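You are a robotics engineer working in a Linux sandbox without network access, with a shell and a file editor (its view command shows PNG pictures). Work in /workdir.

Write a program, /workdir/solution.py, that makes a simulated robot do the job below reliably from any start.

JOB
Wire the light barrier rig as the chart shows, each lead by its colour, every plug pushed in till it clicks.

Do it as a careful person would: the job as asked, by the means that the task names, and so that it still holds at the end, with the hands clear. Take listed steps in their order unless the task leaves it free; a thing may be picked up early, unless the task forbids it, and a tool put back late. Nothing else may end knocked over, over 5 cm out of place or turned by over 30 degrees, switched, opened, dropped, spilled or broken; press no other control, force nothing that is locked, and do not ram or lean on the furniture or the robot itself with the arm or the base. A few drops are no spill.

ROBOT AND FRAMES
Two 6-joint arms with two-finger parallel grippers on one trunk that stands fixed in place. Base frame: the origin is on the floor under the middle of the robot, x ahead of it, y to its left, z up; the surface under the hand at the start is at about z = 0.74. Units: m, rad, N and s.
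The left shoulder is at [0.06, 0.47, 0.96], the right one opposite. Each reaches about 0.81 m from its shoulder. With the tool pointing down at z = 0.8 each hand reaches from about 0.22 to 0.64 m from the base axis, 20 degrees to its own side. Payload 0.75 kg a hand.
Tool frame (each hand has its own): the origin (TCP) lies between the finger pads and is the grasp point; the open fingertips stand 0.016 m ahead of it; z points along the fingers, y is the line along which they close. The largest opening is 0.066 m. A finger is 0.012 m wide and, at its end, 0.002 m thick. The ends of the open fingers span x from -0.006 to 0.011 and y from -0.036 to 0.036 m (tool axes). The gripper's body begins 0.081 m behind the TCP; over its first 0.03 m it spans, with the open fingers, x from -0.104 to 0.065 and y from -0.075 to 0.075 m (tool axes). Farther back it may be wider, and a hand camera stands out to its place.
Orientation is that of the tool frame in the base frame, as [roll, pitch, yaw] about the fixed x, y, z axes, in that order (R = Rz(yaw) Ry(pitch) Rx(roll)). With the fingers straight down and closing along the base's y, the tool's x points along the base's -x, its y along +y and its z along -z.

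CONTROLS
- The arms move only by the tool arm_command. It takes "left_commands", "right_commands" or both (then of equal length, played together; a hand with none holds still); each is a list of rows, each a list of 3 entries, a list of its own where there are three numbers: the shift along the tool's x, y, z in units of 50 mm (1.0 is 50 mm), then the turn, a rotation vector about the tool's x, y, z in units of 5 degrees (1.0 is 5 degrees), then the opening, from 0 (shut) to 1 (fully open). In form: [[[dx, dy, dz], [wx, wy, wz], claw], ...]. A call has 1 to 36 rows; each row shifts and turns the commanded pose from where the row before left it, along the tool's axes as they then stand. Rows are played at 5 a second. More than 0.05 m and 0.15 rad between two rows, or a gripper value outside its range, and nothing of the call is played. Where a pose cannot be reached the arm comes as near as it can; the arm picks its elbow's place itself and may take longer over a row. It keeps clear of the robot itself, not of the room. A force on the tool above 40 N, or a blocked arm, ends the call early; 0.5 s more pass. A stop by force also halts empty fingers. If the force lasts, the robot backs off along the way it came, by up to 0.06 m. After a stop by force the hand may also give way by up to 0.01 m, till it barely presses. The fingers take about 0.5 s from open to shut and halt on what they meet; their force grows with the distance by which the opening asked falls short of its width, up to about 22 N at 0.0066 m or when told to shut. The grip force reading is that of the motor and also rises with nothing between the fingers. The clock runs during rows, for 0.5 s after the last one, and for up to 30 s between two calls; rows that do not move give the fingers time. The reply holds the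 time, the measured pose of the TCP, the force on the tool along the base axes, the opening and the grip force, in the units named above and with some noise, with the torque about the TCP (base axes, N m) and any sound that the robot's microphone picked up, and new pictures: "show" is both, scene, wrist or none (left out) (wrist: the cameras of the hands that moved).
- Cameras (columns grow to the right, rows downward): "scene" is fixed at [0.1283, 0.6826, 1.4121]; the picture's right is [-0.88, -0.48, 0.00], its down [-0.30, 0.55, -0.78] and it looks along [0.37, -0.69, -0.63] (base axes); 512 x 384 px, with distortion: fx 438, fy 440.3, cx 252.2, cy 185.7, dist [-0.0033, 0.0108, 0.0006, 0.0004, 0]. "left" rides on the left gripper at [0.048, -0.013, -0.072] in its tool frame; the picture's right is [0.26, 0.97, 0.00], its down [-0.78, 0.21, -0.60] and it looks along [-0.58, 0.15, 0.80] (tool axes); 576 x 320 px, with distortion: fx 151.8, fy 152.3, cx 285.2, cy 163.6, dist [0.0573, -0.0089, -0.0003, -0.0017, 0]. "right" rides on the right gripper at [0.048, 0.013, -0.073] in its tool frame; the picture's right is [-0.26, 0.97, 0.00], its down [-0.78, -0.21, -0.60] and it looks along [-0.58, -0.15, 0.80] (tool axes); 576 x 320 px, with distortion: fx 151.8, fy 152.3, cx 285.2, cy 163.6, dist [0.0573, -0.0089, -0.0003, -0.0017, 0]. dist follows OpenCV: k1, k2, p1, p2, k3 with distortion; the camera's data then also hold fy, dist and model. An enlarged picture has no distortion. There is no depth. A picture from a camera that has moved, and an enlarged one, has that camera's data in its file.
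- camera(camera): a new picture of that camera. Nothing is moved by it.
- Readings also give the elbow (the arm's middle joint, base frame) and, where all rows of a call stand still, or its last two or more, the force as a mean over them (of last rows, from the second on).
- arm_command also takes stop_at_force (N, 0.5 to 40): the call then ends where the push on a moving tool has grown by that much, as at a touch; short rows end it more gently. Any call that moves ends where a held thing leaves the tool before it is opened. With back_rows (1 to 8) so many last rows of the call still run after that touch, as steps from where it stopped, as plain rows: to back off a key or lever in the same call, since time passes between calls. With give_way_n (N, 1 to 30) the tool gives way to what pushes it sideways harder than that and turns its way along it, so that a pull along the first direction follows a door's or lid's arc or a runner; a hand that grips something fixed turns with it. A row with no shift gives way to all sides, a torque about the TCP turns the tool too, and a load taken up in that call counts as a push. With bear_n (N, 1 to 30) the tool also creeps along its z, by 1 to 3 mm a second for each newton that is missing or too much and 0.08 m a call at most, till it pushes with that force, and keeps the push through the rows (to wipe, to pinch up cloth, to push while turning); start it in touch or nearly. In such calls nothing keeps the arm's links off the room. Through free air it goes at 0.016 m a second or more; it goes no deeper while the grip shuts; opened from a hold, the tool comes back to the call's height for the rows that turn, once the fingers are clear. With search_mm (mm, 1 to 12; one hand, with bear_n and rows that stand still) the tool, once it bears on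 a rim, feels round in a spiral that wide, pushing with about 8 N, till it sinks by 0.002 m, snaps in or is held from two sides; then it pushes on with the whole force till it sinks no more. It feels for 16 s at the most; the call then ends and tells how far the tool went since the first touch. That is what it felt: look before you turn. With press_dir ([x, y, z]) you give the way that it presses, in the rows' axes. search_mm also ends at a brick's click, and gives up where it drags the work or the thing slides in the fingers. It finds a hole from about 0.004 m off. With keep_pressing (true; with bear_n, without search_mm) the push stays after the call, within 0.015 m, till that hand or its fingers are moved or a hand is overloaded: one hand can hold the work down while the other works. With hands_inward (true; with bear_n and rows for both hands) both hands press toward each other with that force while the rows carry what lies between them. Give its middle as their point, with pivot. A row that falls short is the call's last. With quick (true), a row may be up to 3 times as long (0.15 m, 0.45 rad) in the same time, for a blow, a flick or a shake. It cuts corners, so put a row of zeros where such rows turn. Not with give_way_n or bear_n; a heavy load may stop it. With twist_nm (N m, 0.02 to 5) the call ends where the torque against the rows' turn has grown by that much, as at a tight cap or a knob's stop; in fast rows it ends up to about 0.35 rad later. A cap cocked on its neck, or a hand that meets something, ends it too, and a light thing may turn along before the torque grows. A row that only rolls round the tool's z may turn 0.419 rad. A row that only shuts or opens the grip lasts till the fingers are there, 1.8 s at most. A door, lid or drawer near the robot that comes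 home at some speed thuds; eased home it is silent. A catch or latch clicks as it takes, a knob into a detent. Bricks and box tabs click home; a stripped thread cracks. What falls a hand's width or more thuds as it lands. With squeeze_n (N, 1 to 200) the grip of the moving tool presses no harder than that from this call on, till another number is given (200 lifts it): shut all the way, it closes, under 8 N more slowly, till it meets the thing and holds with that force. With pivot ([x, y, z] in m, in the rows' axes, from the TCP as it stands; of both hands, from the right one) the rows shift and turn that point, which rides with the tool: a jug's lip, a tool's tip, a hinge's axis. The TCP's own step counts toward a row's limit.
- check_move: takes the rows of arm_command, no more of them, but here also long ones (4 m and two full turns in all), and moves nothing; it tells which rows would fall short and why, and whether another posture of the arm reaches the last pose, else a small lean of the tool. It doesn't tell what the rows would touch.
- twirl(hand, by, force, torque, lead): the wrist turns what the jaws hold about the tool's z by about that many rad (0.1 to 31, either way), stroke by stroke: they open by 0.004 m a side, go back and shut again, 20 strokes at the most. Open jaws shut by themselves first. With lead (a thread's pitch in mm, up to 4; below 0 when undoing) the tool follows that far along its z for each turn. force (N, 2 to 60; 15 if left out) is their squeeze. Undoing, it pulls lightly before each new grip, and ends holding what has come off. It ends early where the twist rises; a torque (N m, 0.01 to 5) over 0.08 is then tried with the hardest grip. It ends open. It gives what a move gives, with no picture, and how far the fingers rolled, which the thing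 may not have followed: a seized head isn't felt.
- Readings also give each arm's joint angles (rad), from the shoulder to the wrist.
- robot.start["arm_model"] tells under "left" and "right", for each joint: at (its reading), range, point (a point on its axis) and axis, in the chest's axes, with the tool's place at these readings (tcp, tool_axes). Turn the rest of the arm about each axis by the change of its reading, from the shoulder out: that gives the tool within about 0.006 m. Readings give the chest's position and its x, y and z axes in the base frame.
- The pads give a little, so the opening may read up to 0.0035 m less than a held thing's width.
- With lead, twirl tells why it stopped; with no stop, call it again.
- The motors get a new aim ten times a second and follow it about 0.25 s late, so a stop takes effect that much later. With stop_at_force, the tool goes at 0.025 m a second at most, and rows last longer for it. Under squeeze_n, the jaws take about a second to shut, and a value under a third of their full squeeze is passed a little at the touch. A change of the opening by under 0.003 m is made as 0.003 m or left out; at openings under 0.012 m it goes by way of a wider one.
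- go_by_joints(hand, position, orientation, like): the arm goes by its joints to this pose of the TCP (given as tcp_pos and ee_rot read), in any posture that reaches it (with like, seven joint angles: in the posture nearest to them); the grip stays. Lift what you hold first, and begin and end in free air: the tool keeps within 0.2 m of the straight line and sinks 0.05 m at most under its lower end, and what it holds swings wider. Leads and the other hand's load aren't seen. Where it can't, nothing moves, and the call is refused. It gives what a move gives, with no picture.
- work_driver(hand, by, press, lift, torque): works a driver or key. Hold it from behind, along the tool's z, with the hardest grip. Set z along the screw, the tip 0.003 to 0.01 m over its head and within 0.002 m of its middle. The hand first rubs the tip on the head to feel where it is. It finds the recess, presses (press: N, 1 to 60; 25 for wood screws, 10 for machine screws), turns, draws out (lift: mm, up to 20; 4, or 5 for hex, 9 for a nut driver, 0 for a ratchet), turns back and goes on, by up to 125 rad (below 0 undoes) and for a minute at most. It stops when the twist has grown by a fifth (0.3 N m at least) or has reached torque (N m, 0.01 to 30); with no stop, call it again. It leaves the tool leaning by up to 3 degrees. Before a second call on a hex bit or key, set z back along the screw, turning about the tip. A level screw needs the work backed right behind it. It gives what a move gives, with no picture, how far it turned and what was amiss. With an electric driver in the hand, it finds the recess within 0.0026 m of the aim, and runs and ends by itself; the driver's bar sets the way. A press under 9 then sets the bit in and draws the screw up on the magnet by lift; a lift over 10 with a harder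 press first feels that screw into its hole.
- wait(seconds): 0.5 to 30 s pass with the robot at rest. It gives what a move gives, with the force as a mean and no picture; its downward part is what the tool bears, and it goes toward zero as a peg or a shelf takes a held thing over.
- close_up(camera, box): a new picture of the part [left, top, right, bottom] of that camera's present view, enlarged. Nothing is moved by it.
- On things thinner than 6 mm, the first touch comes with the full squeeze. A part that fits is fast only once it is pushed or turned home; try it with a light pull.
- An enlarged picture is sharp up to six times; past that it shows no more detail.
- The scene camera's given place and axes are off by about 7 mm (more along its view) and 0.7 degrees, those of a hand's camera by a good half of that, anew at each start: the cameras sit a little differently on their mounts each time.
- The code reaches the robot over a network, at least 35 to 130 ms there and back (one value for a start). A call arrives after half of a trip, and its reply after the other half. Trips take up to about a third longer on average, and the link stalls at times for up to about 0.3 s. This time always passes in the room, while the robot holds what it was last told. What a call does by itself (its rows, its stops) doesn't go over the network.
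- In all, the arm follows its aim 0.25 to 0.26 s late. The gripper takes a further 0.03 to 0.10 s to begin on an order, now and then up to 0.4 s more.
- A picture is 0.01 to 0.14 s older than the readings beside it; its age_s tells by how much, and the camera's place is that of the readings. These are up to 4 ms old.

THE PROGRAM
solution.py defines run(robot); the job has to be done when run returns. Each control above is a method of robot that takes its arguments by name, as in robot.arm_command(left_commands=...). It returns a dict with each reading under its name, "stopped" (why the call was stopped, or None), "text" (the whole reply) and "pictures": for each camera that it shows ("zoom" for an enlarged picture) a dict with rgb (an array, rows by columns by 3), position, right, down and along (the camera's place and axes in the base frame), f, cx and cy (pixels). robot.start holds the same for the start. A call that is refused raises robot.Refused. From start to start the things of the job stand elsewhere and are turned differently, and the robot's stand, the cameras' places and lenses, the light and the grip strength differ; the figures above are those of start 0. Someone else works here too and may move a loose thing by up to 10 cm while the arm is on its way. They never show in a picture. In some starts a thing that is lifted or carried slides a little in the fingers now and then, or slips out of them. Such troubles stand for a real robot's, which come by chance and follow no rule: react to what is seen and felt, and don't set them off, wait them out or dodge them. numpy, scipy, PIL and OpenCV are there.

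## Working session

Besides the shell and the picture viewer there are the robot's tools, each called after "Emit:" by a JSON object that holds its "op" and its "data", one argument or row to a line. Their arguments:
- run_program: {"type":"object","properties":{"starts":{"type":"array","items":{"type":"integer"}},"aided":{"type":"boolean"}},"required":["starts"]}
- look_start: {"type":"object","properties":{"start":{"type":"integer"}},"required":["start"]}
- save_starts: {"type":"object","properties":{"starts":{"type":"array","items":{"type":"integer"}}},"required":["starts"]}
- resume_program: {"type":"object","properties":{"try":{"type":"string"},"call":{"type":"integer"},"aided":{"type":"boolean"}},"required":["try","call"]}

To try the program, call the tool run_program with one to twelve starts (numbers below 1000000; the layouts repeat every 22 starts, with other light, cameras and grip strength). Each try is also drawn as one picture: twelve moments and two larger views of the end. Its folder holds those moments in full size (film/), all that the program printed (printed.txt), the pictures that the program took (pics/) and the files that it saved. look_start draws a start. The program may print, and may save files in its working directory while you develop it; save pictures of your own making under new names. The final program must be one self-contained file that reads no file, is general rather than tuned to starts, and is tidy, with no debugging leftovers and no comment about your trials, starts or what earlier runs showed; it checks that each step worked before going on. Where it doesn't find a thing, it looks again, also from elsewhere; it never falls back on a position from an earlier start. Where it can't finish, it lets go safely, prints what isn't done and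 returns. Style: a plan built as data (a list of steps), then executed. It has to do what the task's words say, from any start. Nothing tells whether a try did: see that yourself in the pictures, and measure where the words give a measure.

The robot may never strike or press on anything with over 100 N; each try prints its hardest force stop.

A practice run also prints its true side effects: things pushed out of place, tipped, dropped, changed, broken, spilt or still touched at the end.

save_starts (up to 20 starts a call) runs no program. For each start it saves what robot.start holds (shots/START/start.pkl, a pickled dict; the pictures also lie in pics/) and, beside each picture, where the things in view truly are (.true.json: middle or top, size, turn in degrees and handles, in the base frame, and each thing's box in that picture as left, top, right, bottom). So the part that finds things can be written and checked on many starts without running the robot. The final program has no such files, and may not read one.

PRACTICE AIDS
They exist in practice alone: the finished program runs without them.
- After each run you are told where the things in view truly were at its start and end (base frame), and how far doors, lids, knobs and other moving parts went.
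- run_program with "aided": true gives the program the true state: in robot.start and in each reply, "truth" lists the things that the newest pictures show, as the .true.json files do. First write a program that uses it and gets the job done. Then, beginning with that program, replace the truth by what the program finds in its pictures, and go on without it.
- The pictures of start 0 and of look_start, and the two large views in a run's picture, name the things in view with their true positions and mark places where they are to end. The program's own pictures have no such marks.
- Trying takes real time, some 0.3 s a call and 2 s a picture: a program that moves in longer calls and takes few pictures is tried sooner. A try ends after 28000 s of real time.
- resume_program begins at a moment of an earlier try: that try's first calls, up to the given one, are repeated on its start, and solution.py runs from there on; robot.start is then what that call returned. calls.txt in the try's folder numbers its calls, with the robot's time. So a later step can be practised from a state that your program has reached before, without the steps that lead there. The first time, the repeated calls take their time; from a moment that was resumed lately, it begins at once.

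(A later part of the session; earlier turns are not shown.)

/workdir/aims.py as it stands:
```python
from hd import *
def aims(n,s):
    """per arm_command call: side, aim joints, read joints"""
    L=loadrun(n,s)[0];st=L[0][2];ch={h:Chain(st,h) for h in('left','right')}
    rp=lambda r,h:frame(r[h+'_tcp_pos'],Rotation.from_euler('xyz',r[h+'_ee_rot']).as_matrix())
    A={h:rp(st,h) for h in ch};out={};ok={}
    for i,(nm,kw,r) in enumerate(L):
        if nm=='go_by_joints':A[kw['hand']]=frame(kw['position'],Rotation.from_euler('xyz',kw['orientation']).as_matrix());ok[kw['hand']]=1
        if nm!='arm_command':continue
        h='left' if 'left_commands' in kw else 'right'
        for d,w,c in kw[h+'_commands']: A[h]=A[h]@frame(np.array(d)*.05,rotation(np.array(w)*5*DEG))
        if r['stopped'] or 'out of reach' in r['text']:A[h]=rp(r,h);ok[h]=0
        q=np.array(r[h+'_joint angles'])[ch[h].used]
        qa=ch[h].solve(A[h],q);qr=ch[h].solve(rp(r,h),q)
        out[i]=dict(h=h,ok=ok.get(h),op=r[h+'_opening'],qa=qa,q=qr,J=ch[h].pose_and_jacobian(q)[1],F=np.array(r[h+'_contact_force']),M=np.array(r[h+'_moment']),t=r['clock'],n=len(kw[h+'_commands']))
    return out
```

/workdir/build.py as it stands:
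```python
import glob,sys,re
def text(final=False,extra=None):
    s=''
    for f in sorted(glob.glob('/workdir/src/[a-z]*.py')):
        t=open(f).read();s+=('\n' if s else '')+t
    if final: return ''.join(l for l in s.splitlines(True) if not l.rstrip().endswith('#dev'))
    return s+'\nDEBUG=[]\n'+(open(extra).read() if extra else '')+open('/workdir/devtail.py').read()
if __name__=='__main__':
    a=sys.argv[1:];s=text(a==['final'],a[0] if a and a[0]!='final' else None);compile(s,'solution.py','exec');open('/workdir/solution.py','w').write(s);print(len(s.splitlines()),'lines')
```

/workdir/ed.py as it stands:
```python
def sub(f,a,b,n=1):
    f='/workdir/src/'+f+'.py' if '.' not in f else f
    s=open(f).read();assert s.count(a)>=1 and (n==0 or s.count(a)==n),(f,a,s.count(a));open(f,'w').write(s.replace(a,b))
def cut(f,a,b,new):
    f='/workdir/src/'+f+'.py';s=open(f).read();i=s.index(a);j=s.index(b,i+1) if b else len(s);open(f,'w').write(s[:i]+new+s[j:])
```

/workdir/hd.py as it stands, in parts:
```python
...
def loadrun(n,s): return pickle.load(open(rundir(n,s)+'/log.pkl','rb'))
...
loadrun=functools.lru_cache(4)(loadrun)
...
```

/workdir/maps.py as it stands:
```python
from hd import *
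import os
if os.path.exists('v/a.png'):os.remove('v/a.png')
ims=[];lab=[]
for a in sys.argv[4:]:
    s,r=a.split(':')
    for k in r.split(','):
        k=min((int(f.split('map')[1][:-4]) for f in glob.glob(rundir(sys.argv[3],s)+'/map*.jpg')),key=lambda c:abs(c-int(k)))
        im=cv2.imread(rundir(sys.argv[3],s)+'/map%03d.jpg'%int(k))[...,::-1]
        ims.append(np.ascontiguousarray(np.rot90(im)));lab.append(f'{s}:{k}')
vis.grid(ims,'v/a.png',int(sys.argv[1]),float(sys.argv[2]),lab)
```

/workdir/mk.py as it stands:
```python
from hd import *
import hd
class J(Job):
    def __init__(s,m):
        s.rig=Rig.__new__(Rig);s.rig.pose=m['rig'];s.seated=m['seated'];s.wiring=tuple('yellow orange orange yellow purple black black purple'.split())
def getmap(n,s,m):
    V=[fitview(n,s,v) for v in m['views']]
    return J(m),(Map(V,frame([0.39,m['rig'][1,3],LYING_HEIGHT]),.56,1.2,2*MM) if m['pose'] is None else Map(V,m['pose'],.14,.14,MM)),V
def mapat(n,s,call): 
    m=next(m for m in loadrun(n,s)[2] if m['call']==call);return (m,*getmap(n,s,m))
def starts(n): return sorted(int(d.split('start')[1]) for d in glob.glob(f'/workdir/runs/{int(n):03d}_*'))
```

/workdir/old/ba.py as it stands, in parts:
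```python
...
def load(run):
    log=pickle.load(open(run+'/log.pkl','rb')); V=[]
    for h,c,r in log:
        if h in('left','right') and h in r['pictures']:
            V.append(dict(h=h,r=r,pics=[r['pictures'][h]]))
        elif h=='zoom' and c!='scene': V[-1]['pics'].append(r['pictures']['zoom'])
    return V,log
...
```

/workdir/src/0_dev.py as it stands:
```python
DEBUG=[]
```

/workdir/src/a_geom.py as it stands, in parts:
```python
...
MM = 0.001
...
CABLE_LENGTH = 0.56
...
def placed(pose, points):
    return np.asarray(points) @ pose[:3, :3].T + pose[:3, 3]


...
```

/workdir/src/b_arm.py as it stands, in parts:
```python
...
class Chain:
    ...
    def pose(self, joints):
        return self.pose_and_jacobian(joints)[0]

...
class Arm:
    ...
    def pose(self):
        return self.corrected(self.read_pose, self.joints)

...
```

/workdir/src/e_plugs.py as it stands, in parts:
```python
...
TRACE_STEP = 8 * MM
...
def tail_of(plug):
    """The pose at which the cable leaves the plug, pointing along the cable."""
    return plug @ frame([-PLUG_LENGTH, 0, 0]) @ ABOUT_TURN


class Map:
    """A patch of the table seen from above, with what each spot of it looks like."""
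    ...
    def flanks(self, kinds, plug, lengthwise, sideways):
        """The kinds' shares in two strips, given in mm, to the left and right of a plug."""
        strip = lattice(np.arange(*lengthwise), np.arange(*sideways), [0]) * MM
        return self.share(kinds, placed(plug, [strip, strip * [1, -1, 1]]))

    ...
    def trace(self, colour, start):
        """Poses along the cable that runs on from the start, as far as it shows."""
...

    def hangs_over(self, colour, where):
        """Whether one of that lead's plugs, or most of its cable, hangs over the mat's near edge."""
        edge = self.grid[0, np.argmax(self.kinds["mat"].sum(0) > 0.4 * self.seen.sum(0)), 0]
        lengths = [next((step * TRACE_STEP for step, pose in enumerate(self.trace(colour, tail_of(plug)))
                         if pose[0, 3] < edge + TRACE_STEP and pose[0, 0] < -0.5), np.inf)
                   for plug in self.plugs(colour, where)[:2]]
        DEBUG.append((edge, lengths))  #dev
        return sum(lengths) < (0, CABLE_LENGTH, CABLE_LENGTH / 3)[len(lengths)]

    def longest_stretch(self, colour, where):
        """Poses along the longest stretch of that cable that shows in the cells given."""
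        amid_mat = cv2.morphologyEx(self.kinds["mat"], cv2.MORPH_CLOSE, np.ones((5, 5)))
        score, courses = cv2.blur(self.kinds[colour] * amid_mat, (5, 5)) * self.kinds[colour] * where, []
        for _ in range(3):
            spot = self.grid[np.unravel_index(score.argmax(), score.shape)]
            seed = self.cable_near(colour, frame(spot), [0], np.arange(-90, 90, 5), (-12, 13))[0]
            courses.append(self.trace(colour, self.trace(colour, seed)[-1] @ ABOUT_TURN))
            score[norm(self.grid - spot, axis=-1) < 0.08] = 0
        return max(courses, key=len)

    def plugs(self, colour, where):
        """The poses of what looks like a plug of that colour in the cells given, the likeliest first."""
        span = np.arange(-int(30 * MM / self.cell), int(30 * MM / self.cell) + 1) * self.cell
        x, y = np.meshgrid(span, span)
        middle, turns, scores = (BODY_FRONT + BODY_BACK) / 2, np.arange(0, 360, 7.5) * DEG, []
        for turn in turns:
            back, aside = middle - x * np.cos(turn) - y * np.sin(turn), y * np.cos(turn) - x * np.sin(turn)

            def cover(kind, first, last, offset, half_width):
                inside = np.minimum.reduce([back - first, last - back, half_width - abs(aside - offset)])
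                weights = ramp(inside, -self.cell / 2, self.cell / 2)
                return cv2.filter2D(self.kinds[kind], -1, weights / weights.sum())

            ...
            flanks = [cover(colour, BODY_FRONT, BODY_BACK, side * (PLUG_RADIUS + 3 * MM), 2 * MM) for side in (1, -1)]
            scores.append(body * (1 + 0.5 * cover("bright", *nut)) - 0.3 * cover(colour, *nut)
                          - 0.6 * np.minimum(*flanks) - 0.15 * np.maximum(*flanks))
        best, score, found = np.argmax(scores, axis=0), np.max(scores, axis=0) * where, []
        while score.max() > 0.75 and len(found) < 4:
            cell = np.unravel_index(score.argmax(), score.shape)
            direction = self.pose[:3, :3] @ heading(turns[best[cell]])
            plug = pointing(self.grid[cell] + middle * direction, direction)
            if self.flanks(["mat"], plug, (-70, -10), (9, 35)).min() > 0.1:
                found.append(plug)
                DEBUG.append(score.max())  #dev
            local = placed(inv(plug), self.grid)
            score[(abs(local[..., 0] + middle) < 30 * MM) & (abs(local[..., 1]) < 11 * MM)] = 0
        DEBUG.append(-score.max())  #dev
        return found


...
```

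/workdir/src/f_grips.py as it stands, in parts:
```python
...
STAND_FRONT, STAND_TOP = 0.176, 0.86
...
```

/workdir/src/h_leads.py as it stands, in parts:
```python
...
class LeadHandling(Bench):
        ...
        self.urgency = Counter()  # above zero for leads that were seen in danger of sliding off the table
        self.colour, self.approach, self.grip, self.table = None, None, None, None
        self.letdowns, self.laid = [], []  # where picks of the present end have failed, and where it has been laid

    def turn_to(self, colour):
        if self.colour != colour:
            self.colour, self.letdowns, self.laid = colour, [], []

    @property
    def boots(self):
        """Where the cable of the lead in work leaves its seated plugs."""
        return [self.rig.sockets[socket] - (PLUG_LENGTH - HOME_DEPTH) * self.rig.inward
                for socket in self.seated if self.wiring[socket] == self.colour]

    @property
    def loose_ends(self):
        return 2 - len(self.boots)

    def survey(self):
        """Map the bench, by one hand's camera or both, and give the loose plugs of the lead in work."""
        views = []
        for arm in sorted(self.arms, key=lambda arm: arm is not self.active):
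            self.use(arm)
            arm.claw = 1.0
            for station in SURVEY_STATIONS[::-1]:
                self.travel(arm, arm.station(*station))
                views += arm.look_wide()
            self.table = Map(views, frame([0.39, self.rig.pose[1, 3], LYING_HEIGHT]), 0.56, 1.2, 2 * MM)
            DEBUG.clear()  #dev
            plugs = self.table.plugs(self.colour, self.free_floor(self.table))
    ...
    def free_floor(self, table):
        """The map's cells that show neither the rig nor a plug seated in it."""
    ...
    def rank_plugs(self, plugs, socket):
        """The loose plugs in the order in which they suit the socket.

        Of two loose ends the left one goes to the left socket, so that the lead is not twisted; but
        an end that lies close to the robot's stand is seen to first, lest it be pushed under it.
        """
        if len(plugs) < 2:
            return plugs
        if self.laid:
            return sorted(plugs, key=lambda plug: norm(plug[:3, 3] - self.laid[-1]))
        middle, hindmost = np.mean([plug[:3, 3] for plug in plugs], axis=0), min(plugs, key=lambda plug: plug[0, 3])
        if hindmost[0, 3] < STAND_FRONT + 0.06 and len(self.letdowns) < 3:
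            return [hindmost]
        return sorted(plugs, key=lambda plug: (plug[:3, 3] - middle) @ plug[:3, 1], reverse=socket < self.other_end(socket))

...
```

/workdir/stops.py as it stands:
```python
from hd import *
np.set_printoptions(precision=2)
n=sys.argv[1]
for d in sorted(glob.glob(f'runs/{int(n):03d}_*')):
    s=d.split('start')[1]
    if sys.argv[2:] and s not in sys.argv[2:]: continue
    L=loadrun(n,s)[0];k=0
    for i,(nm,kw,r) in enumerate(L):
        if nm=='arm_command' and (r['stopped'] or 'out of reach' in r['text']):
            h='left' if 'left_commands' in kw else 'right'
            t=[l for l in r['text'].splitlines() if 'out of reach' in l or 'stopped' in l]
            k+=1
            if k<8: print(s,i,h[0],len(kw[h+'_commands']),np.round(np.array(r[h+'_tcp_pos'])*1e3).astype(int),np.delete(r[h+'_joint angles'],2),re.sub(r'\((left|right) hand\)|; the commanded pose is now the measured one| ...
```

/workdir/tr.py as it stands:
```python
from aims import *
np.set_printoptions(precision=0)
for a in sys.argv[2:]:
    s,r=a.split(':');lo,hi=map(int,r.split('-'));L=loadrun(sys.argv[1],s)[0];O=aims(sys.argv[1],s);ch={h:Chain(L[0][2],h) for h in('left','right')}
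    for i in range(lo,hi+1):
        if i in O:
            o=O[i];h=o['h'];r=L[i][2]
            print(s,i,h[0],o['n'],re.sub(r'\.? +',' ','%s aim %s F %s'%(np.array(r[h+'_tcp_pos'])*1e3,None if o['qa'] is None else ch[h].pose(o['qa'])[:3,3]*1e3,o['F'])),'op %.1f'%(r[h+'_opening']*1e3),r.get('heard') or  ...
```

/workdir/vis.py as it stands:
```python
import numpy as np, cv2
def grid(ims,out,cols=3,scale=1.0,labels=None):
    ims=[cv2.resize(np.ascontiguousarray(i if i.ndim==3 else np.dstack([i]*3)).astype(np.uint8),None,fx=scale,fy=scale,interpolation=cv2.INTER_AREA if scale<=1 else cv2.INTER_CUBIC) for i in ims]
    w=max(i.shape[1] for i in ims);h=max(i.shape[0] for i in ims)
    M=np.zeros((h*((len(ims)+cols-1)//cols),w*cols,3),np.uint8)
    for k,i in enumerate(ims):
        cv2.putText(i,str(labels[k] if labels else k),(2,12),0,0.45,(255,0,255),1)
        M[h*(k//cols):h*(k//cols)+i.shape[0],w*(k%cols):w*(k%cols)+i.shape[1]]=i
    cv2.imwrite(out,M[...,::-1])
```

View /workdir/v/a.png

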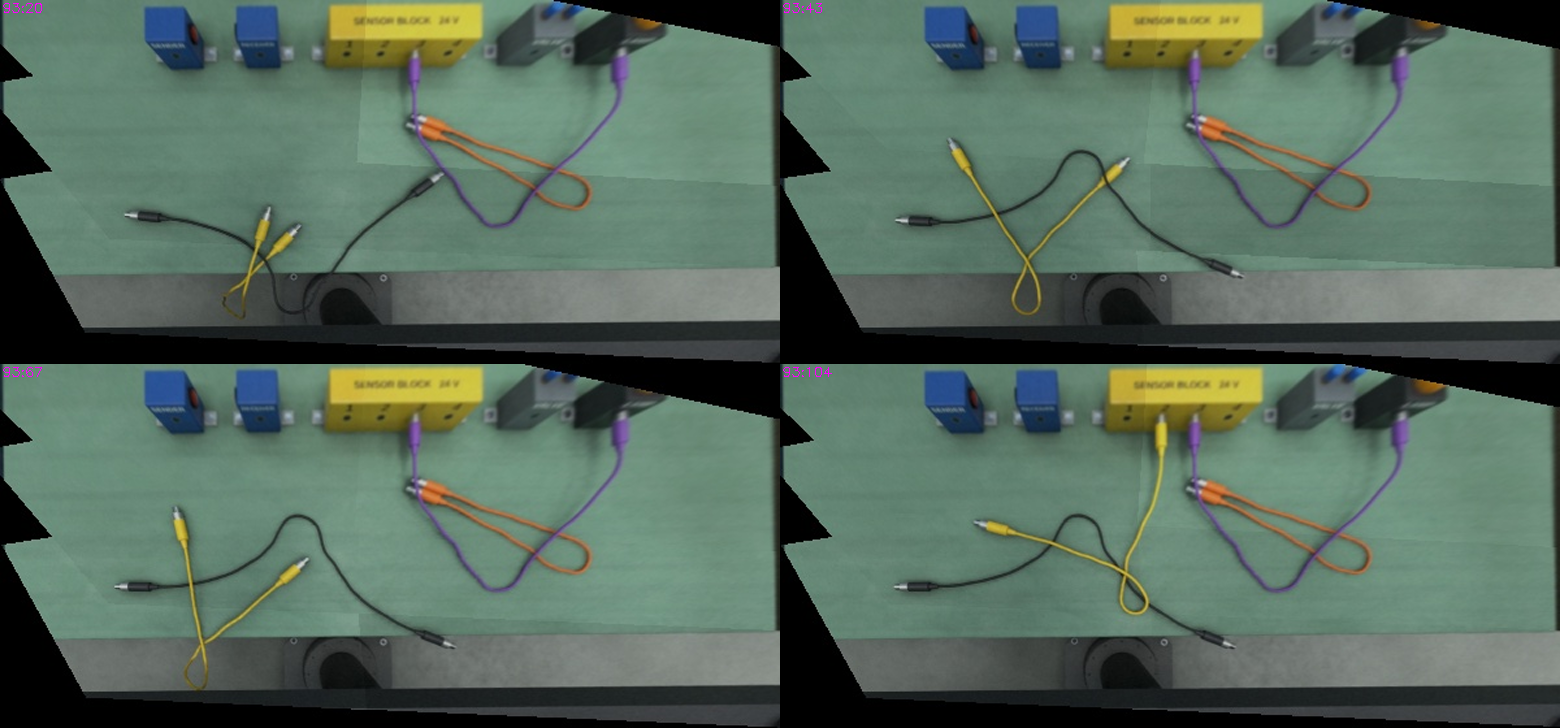

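```bash
cd /workdir && sed -n 1,40p hd.py | cut -c1-200; cat > t21.py <<'E'
from mk import *
import sys,pickle
out=[]
fl=Map.flanks
for n in map(int,sys.argv[2:]):
  for s in starts(n):
    if (n,s)==(35,87): continue
    M=[m for m in loadrun(n,s)[2] if m['pose'] is None][1:20]
    for m in M:
        if m['colour']=='purple': continue
        job,T,V=getmap(n,s,m)
        T.flanks=lambda *a: np.ones(2)
        for c in {m['colour']}|({'black'} if n>35 else set()):
          DEBUG.clear();P=T.plugs(c,job.free_floor(T))
          for p,sc in zip(P,DEBUG):
            f=fl(T,['mat'],p,(-70,-10),(9,35))
            if f.min()<=.1:
                u,v=((placed(p,[-.03,0,0])-T.grid[0,0])[:2]/T.cell).astype(int)
                im=np.pad(T.image,((30,30),(30,30),(0,0)))[v:v+60,u:u+60]
                out.append((n,s,m['call'],c,sc,f,p,np.rot90(im[::-1]).clip(0,255).astype(np.uint8)))
    pickle.dump(out,open(sys.argv[1],'wb'))
E
(OMP_NUM_THREADS=1 timeout 550 python t21.py /tmp/a.pkl 37 36 35 > /tmp/a.txt 2>&1 &) ; OMP_NUM_THREADS=1 timeout 550 python t21.py /tmp/b.pkl 32 > /tmp/b.txt 2>&1; sleep 3; cat /tmp/a.txt /tmp/b.txt
python - <<'E'
import pickle,vis,numpy as np
o=pickle.load(open('/tmp/a.pkl','rb'))+pickle.load(open('/tmp/b.pkl','rb'))
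o.sort(key=lambda x:-x[4]);print(len(o),{x[:2] for x in o})
vis.grid([np.ascontiguousarray(x[7]) for x in o[:40]],'v/a.png',10,2.5,['%d%s %.2f %.1f'%(x[1],x[3][0],x[4],x[5].max()) for x in o[:40]])
E
```

```text
import pickle,glob,sys,time,copy
from vis import *
import vis
np.set_printoptions(suppress=True,linewidth=200,precision=3)
for _f in sorted(glob.glob('/workdir/src/*.py')): exec(compile(open(_f).read(),_f,'exec'))
class Fake:
    def __init__(s,start): s.start=start
def load010(s):
    log=pickle.load(open(f'/workdir/runs/010_start{s}/log.pkl','rb'));rb=Fake(log[0][2]);arms={h:Arm(rb,h) for h in('left','right')};V={}
    for i,(h,c,r) in enumerate(log[1:],1):
        if h=='zoom': V[i]=View(r['pictures']['zoom'],arms[c])
        else:
            arms[h].reply=r
            if r['pictures']: V[i]=View(r['pictures'][h],arms[h])
    return arms,V,log
S010=[23,25,26,28,29,30,35,19,20,21,31,32]
def rundir(n,s): return f'/workdir/runs/{int(n):03d}_start{s}'
def loadrun(n,s): return pickle.load(open(rundir(n,s)+'/log.pkl','rb'))
def fitview(n,s,F):
    v=View.__new__(View);vars(v).update(F['view'])
    v.rgb=(cv2.imread(rundir(n,s)+'/pics/%03d_zoom.png'%v.call)[...,::-1]*F['gain']).astype(np.float32);return v
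def dots(v,P,im=None,c=(255,0,0)):
    im=np.clip(v.rgb,0,255).astype(np.uint8).copy() if im is None else im
    for p in v.project(P): cv2.circle(im,tuple(int(x) for x in np.round(p*16)),16,c,-1,cv2.LINE_AA,4)
    return im
import functools
loadrun=functools.lru_cache(4)(loadrun)
@functools.lru_cache(64)
def zoomfiles(n,s):
    F=sorted(glob.glob(rundir(n,s)+'/pics/*_zoom.png'),key=lambda f:int(f.split('/')[-1].split('_')[0]))
    return dict(zip([i for i,l in enumerate(loadrun(n,s)[0]) if l[0]=='close_up'],F))
def fitview(n,s,F):
    v=View.__new__(View);vars(v).update(F['view'])
    v.rgb=(cv2.imread(zoomfiles(n,s)[v.call])[...,::-1]*F['gain']).astype(np.float32);return v
328 {(35, 88), (35, 94), (32, 70), (32, 67), (32, 82), (32, 79), (32, 91), (35, 90), (35, 96), (35, 93), (32, 75), (37, 93), (32, 78), (32, 84), (35, 89), (35, 95), (35, 98), (32, 68), (32, 77), (36, 93), (32, 83), (32, 86)}
```

View /workdir/v/a.png

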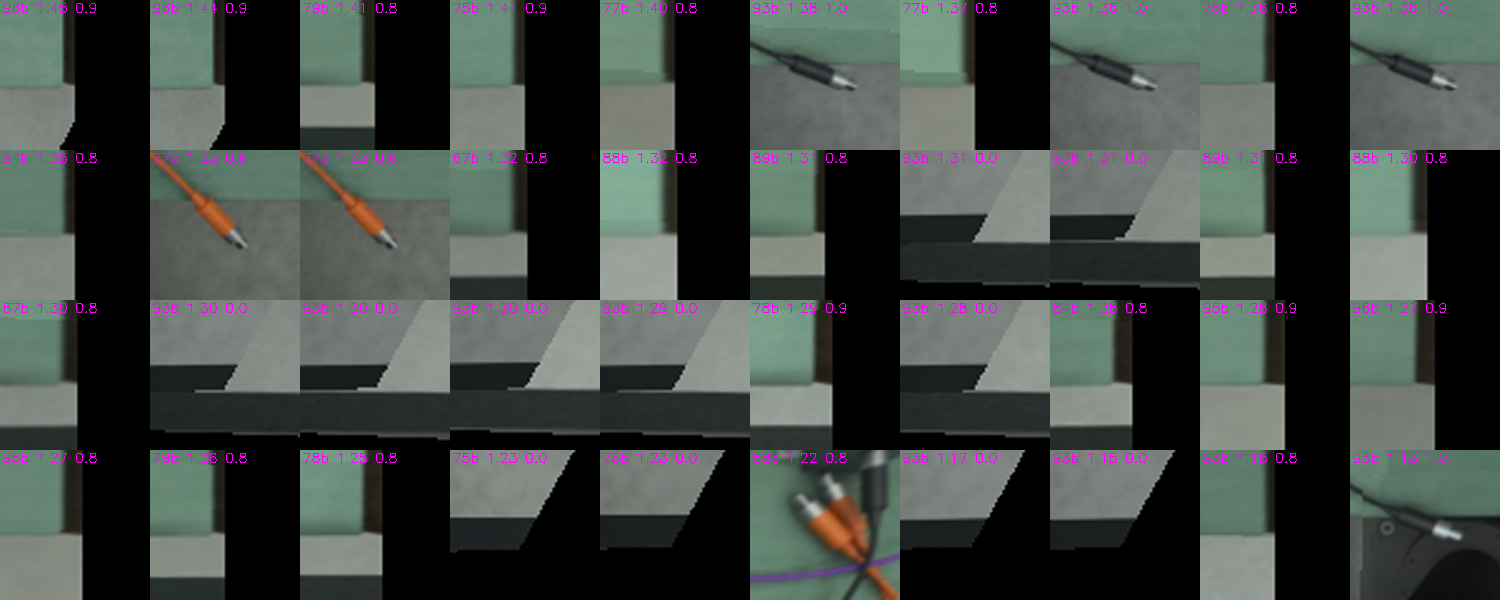

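```bash
cd /workdir && cat > t22.py <<'E'
from mk import *
o=pickle.load(open('/tmp/a.pkl','rb'))+pickle.load(open('/tmp/b.pkl','rb'));R=[]
for key,g in itertools.groupby(o,key=lambda x:x[:3]):
    m,job,T,V=mapat(*key)
    for x in g: R.append((T.flanks(['mat'],x[6],(-130,-10),(9,30)).min(),x))
R.sort(key=lambda r:-r[0])
vis.grid([np.ascontiguousarray(x[7]) for f,x in R[:20]],'v/a.png',10,2.5,['%d%s %.2f %.2f'%(x[1],x[3][0],x[4],f) for f,x in R[:20]])
E
timeout 570 python t22.py
```

```text
(no output)
```

View /workdir/v/a.png

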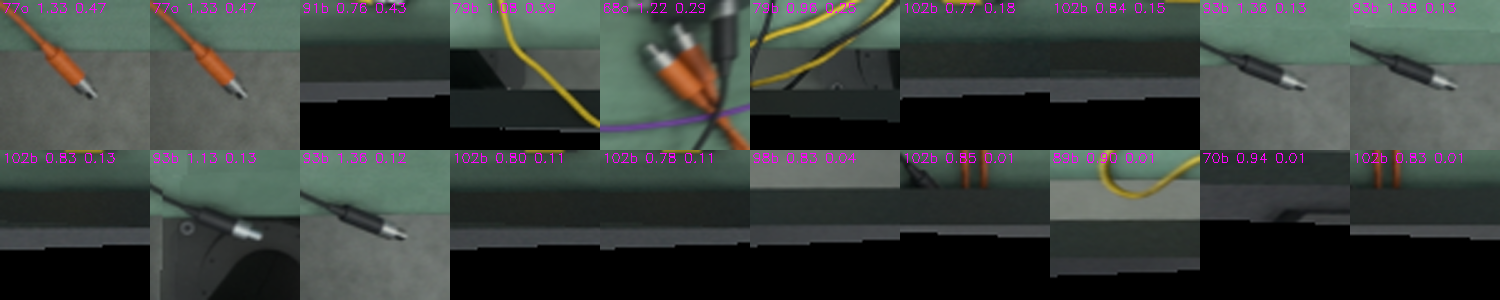

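```bash
cd /workdir && cat > e2.py <<'E'
from ed import *
cut('e_plugs','    def hangs_over(self','    def longest_stretch','''    @property
    def brink(self):
        """The x just inside the mat's near edge."""
        return self.grid[0, np.argmax(self.kinds["mat"].sum(0) > 0.4 * self.seen.sum(0)), 0] + 10 * MM

    def hangs_over(self, colour, where):
        """Whether one of that lead's plugs, or most of its cable, hangs over the mat's near edge."""
        plugs, brink = self.plugs(colour, where)[:2], self.brink
        on_mat = sum(next((step * TRACE_STEP for step, pose in enumerate(self.trace(colour, tail_of(plug)))
                           if pose[0, 3] < brink and pose[0, 0] < -0.5), np.inf) for plug in plugs)
        DEBUG.append('%.2f %d %.2f' % (brink, len(plugs), on_mat))  #dev
        return any(plug[0, 3] < brink for plug in plugs) or on_mat < (0, CABLE_LENGTH, CABLE_LENGTH / 3)[len(plugs)]

''')
sub('e_plugs','''            if self.flanks(["mat"], plug, (-70, -10), (9, 35)).min() > 0.1:''','''            if self.flanks(["mat"], plug, (-150 if score.max() > 1.1 else -70, -10), (9, 35)).min() > 0.1:''')
sub('e_plugs','''in the cells given, the likeliest first."""''','''in the cells given, the likeliest first.

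        There has to be mat on both sides of it or, for a very good match, at least of its cable.
        """''')
sub('h_leads','''        an end that lies close to the robot's stand is seen to first, lest it be pushed under it.''','''        an end close to the robot's stand or to the table's edge is seen to first, lest it be pushed out of reach.''')
sub('h_leads','hindmost[0, 3] < STAND_FRONT + 0.06 and','hindmost[0, 3] < max(STAND_FRONT + 0.06, self.table.brink + 0.01) and')
E
python e2.py && python res.py 35 93 192 0356
```

```text
1733 lines
left 4.228102234836426e-25
right 1.5053085282428941e-18
```

Emit:
{"op": "resume_program", "data": {
  "try": "035_start93",
  "call": 192
}}

```text
start 93: the program ran to its end; ended at 528 s after 259 calls; force stops 1, the hardest at 40 N; side effects: none; picture: runs/038_start93/film.png
truly, at the start (base frame, m): yellow lead middle [0.296, 0.335, 0.744]; yellow plug middle [0.324, 0.178, 0.747], turned -167.0 degrees; yellow plug middle [0.368, 0.192, 0.747], turned 140.0 degrees; orange lead middle [0.402, -0.197, 0.743]; orange plug middle [0.446, -0.043, 0.747], turned 146.0 degrees; orange plug middle [0.487, -0.062, 0.747], turned 143.0 degrees; black lead middle [0.353, 0.224, 0.743]; black plug middle [0.377, 0.065, 0.747], turned 180.0 degrees; black plug middle [0.421, 0.079, 0.747], turned -174.0 degrees; purple lead middle [0.367, -0.316, 0.744]; purple plug middle [0.318, -0.163, 0.747], turned 150.0 degrees; purple plug middle [0.365, -0.157, 0.747], turned 13.0 degrees
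truly, at the end (base frame, m): yellow lead middle [0.406, 0.172, 0.764]; yellow plug middle [0.545, 0.034, 0.775], turned -85.0 degrees; yellow plug middle [0.545, 0.324, 0.776], turned -87.0 degrees; orange lead middle [0.407, -0.191, 0.743]; orange plug middle [0.465, -0.043, 0.747], turned 19.0 degrees; orange plug middle [0.478, -0.051, 0.747], turned 155.0 degrees; black lead middle [0.474, -0.041, 0.766]; black plug middle [0.545, -0.185, 0.776], turned 91.0 degrees; black plug middle [0.546, -0.062, 0.776], turned 90.0 degrees; purple lead middle [0.409, -0.157, 0.754]; purple plug middle [0.545, -0.014, 0.776], turned 88.0 degrees; purple plug middle [0.545, -0.305, 0.776], turned 95.0 degrees; wiring chart middle [0.808, 0.064, 0.873], turned -85.0 degrees
```

```bash
cd /workdir && python brief.py 38 93:0356 | cut -c1-500 | head -8; python res.py 35 102 532 0
```

```text
== 038_start93 
6b r: m11(384,-42,-52)(338,389,82) URGENT yellow 0.26 2 0.06
3y l: m20(301,174,-45)(320,209,-15) L31/20/-17/0 lay(425,90,-25) m43(399,107,-38)(412,310,23) L28 <snap>
0y l: m80(413,320,45) L25 <snap>
6b r: m119(463,239,38)(488,181,7) L31 lay(410,-30,0) m142(389,-34,-45)(528,246,23) R31 <snap>
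5b r: m182(508,131,82) L31/20/-8/0 lay(365,-45,25) m206(332,-95,-15) R34 <40N> ![215]
5b r: m229(332,-93,-15) R34 DRAW49 <snap> SEATED {0, 3, 4, 5, 6, 7} END [259 t=528] real 479 cpu 55
1733 lines
left 1.723956271525648e-30
right 1.5883664374540462e-18
```

Emit:
{"op": "resume_program", "data": {
  "try": "035_start102",
  "call": 532
}}

```text
start 102: the program ran to its end; ended at 857 s after 155 calls; force stops 0; side effects: none; picture: runs/039_start102/film.png
truly, at the start (base frame, m): yellow lead middle [0.24, 0.297, 0.743]; yellow plug middle [0.215, 0.139, 0.747], turned 171.0 degrees; yellow plug middle [0.262, 0.139, 0.747], turned 9.0 degrees; orange lead middle [0.252, -0.252, 0.745]; orange plug middle [0.309, -0.112, 0.748], turned 159.0 degrees; orange plug middle [0.349, -0.119, 0.747], turned -1.0 degrees; black lead middle [0.434, 0.271, 0.743]; black plug middle [0.392, 0.122, 0.747], turned 149.0 degrees; black plug middle [0.435, 0.109, 0.747], turned 160.0 degrees; purple lead middle [0.239, -0.177, 0.745]; purple plug middle [0.218, -0.019, 0.747], turned 179.0 degrees; purple plug middle [0.262, -0.019, 0.747], turned 175.0 degrees; wiring chart middle [0.671, 0.047, 0.873], turned -85.0 degrees
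truly, at the end (base frame, m): yellow lead middle [0.317, 0.155, 0.769]; yellow plug middle [0.445, 0.034, 0.776], turned 89.0 degrees; yellow plug middle [0.445, 0.325, 0.776], turned 90.0 degrees; orange lead middle [0.136, -0.143, 0.727]; orange plug middle [0.276, -0.188, 0.748], turned -103.0 degrees; orange plug middle [0.28, -0.21, 0.748], turned -115.0 degrees; black lead middle [0.364, -0.119, 0.76]; black plug middle [0.445, -0.185, 0.776], turned -82.0 degrees; black plug middle [0.445, -0.062, 0.776], turned 90.0 degrees; purple lead middle [0.374, -0.195, 0.755]; purple plug middle [0.444, -0.013, 0.776], turned 89.0 degrees; purple plug middle [0.445, -0.305, 0.776], turned -91.0 degrees; wiring chart middle [0.671, 0.047, 0.873], turned -85.0 degrees
```

```bash
cd /workdir && python brief.py 39 102:0 | cut -c1-500 | head -8
```

```text
== 039_start102 
0y l: m11 m21 URGENT orange 0.18 2 0.14
0y l: m30 m40 TUG 32 0.30 R0/30/-8/0 PULL [207  65] [540  33 928] [ 348 -121] 0.34 DRAW75 m66 m76 TUG 63 0.06 R0/30/17/0 c0.05 PULL [191  82] [331 -22] 0.09 DRAW75 m99(239,115,112) L16/0/-26/180 lay(365,105,25) m126(338,97,30) L31 <snap> SEATED {0, 3, 4, 5, 6, 7} END [155 t=857] real 308 cpu 20
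```

```bash
cd /workdir && python stops.py 38; python tr.py 38 93:212-221 | cut -c1-200; python maps.py 2 1.3 38 93:206,229
```

```text
93 215 r 2 [329 -98 760] [ 1.09  0.66  1.71 -0.5   0.77  1.64] stopped in row 1 : the force on the tool passed its limit at 40 N 
93 212 r 1 [324 -99 767.] aim [330 -94 772.] F [-6 -9 4.] op 23.4  
93 213 r 1 [328 -99 761.] aim [334 -93 766.] F [ -6 -10 4.] op 23.4  
93 214 r 1 [329 -98 759.] aim [336 -92 762.] F [ -8 -11 11.] op 23.0  
93 215 r 2 [329 -98 760.] aim [329 -98 760.] F [-0 -1 -1.] op 17.6  row 1 (right hand): the force on the tool passed 
93 216 r 1 [329 -97 760.] aim [332 -93 769.] F [ 0 0 -2.] op 13.8  
93 217 r 2 [330 -97 760.] aim [332 -93 769.] F [ 3 7 -6.] op 23.7  
93 218 r 4 [321 -92 799.] aim [319 -91 807.] F [ 7 12 -8.] op 23.7  
93 219 r 3 [292 -85 885.] aim [293 -81 897.] F [ 0 -0 -8.] op 23.7  
93 221 r 12 [ 406 -135 1080.] aim [ 407 -135 1100.] F [-0 0 -8.] op 65.9  
```

View /workdir/v/a.png

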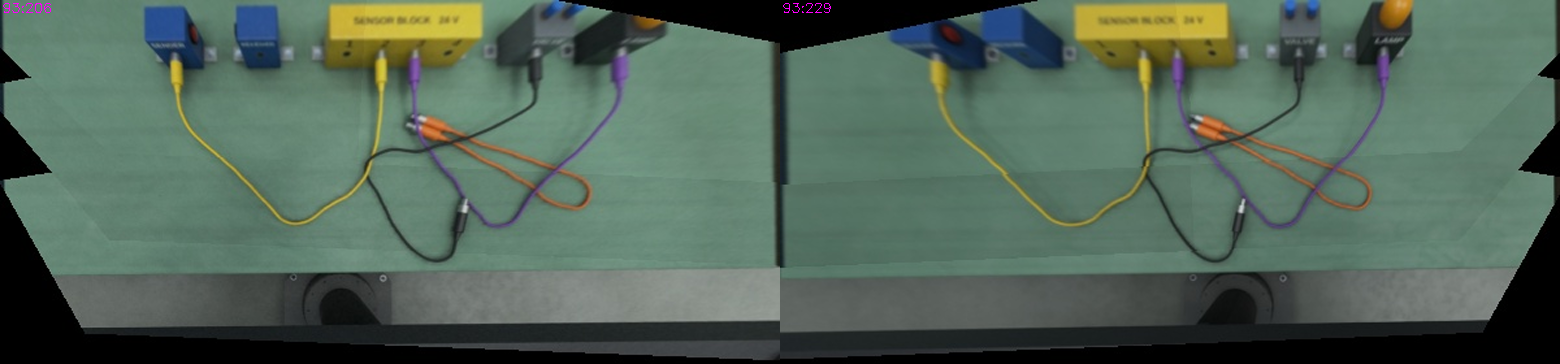

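```bash
cd /workdir && cp -r src old/src_040 && python build.py && df -h . | tail -1
```

```text
1714 lines
/dev/vda        252G   12G   70G  15% /
```

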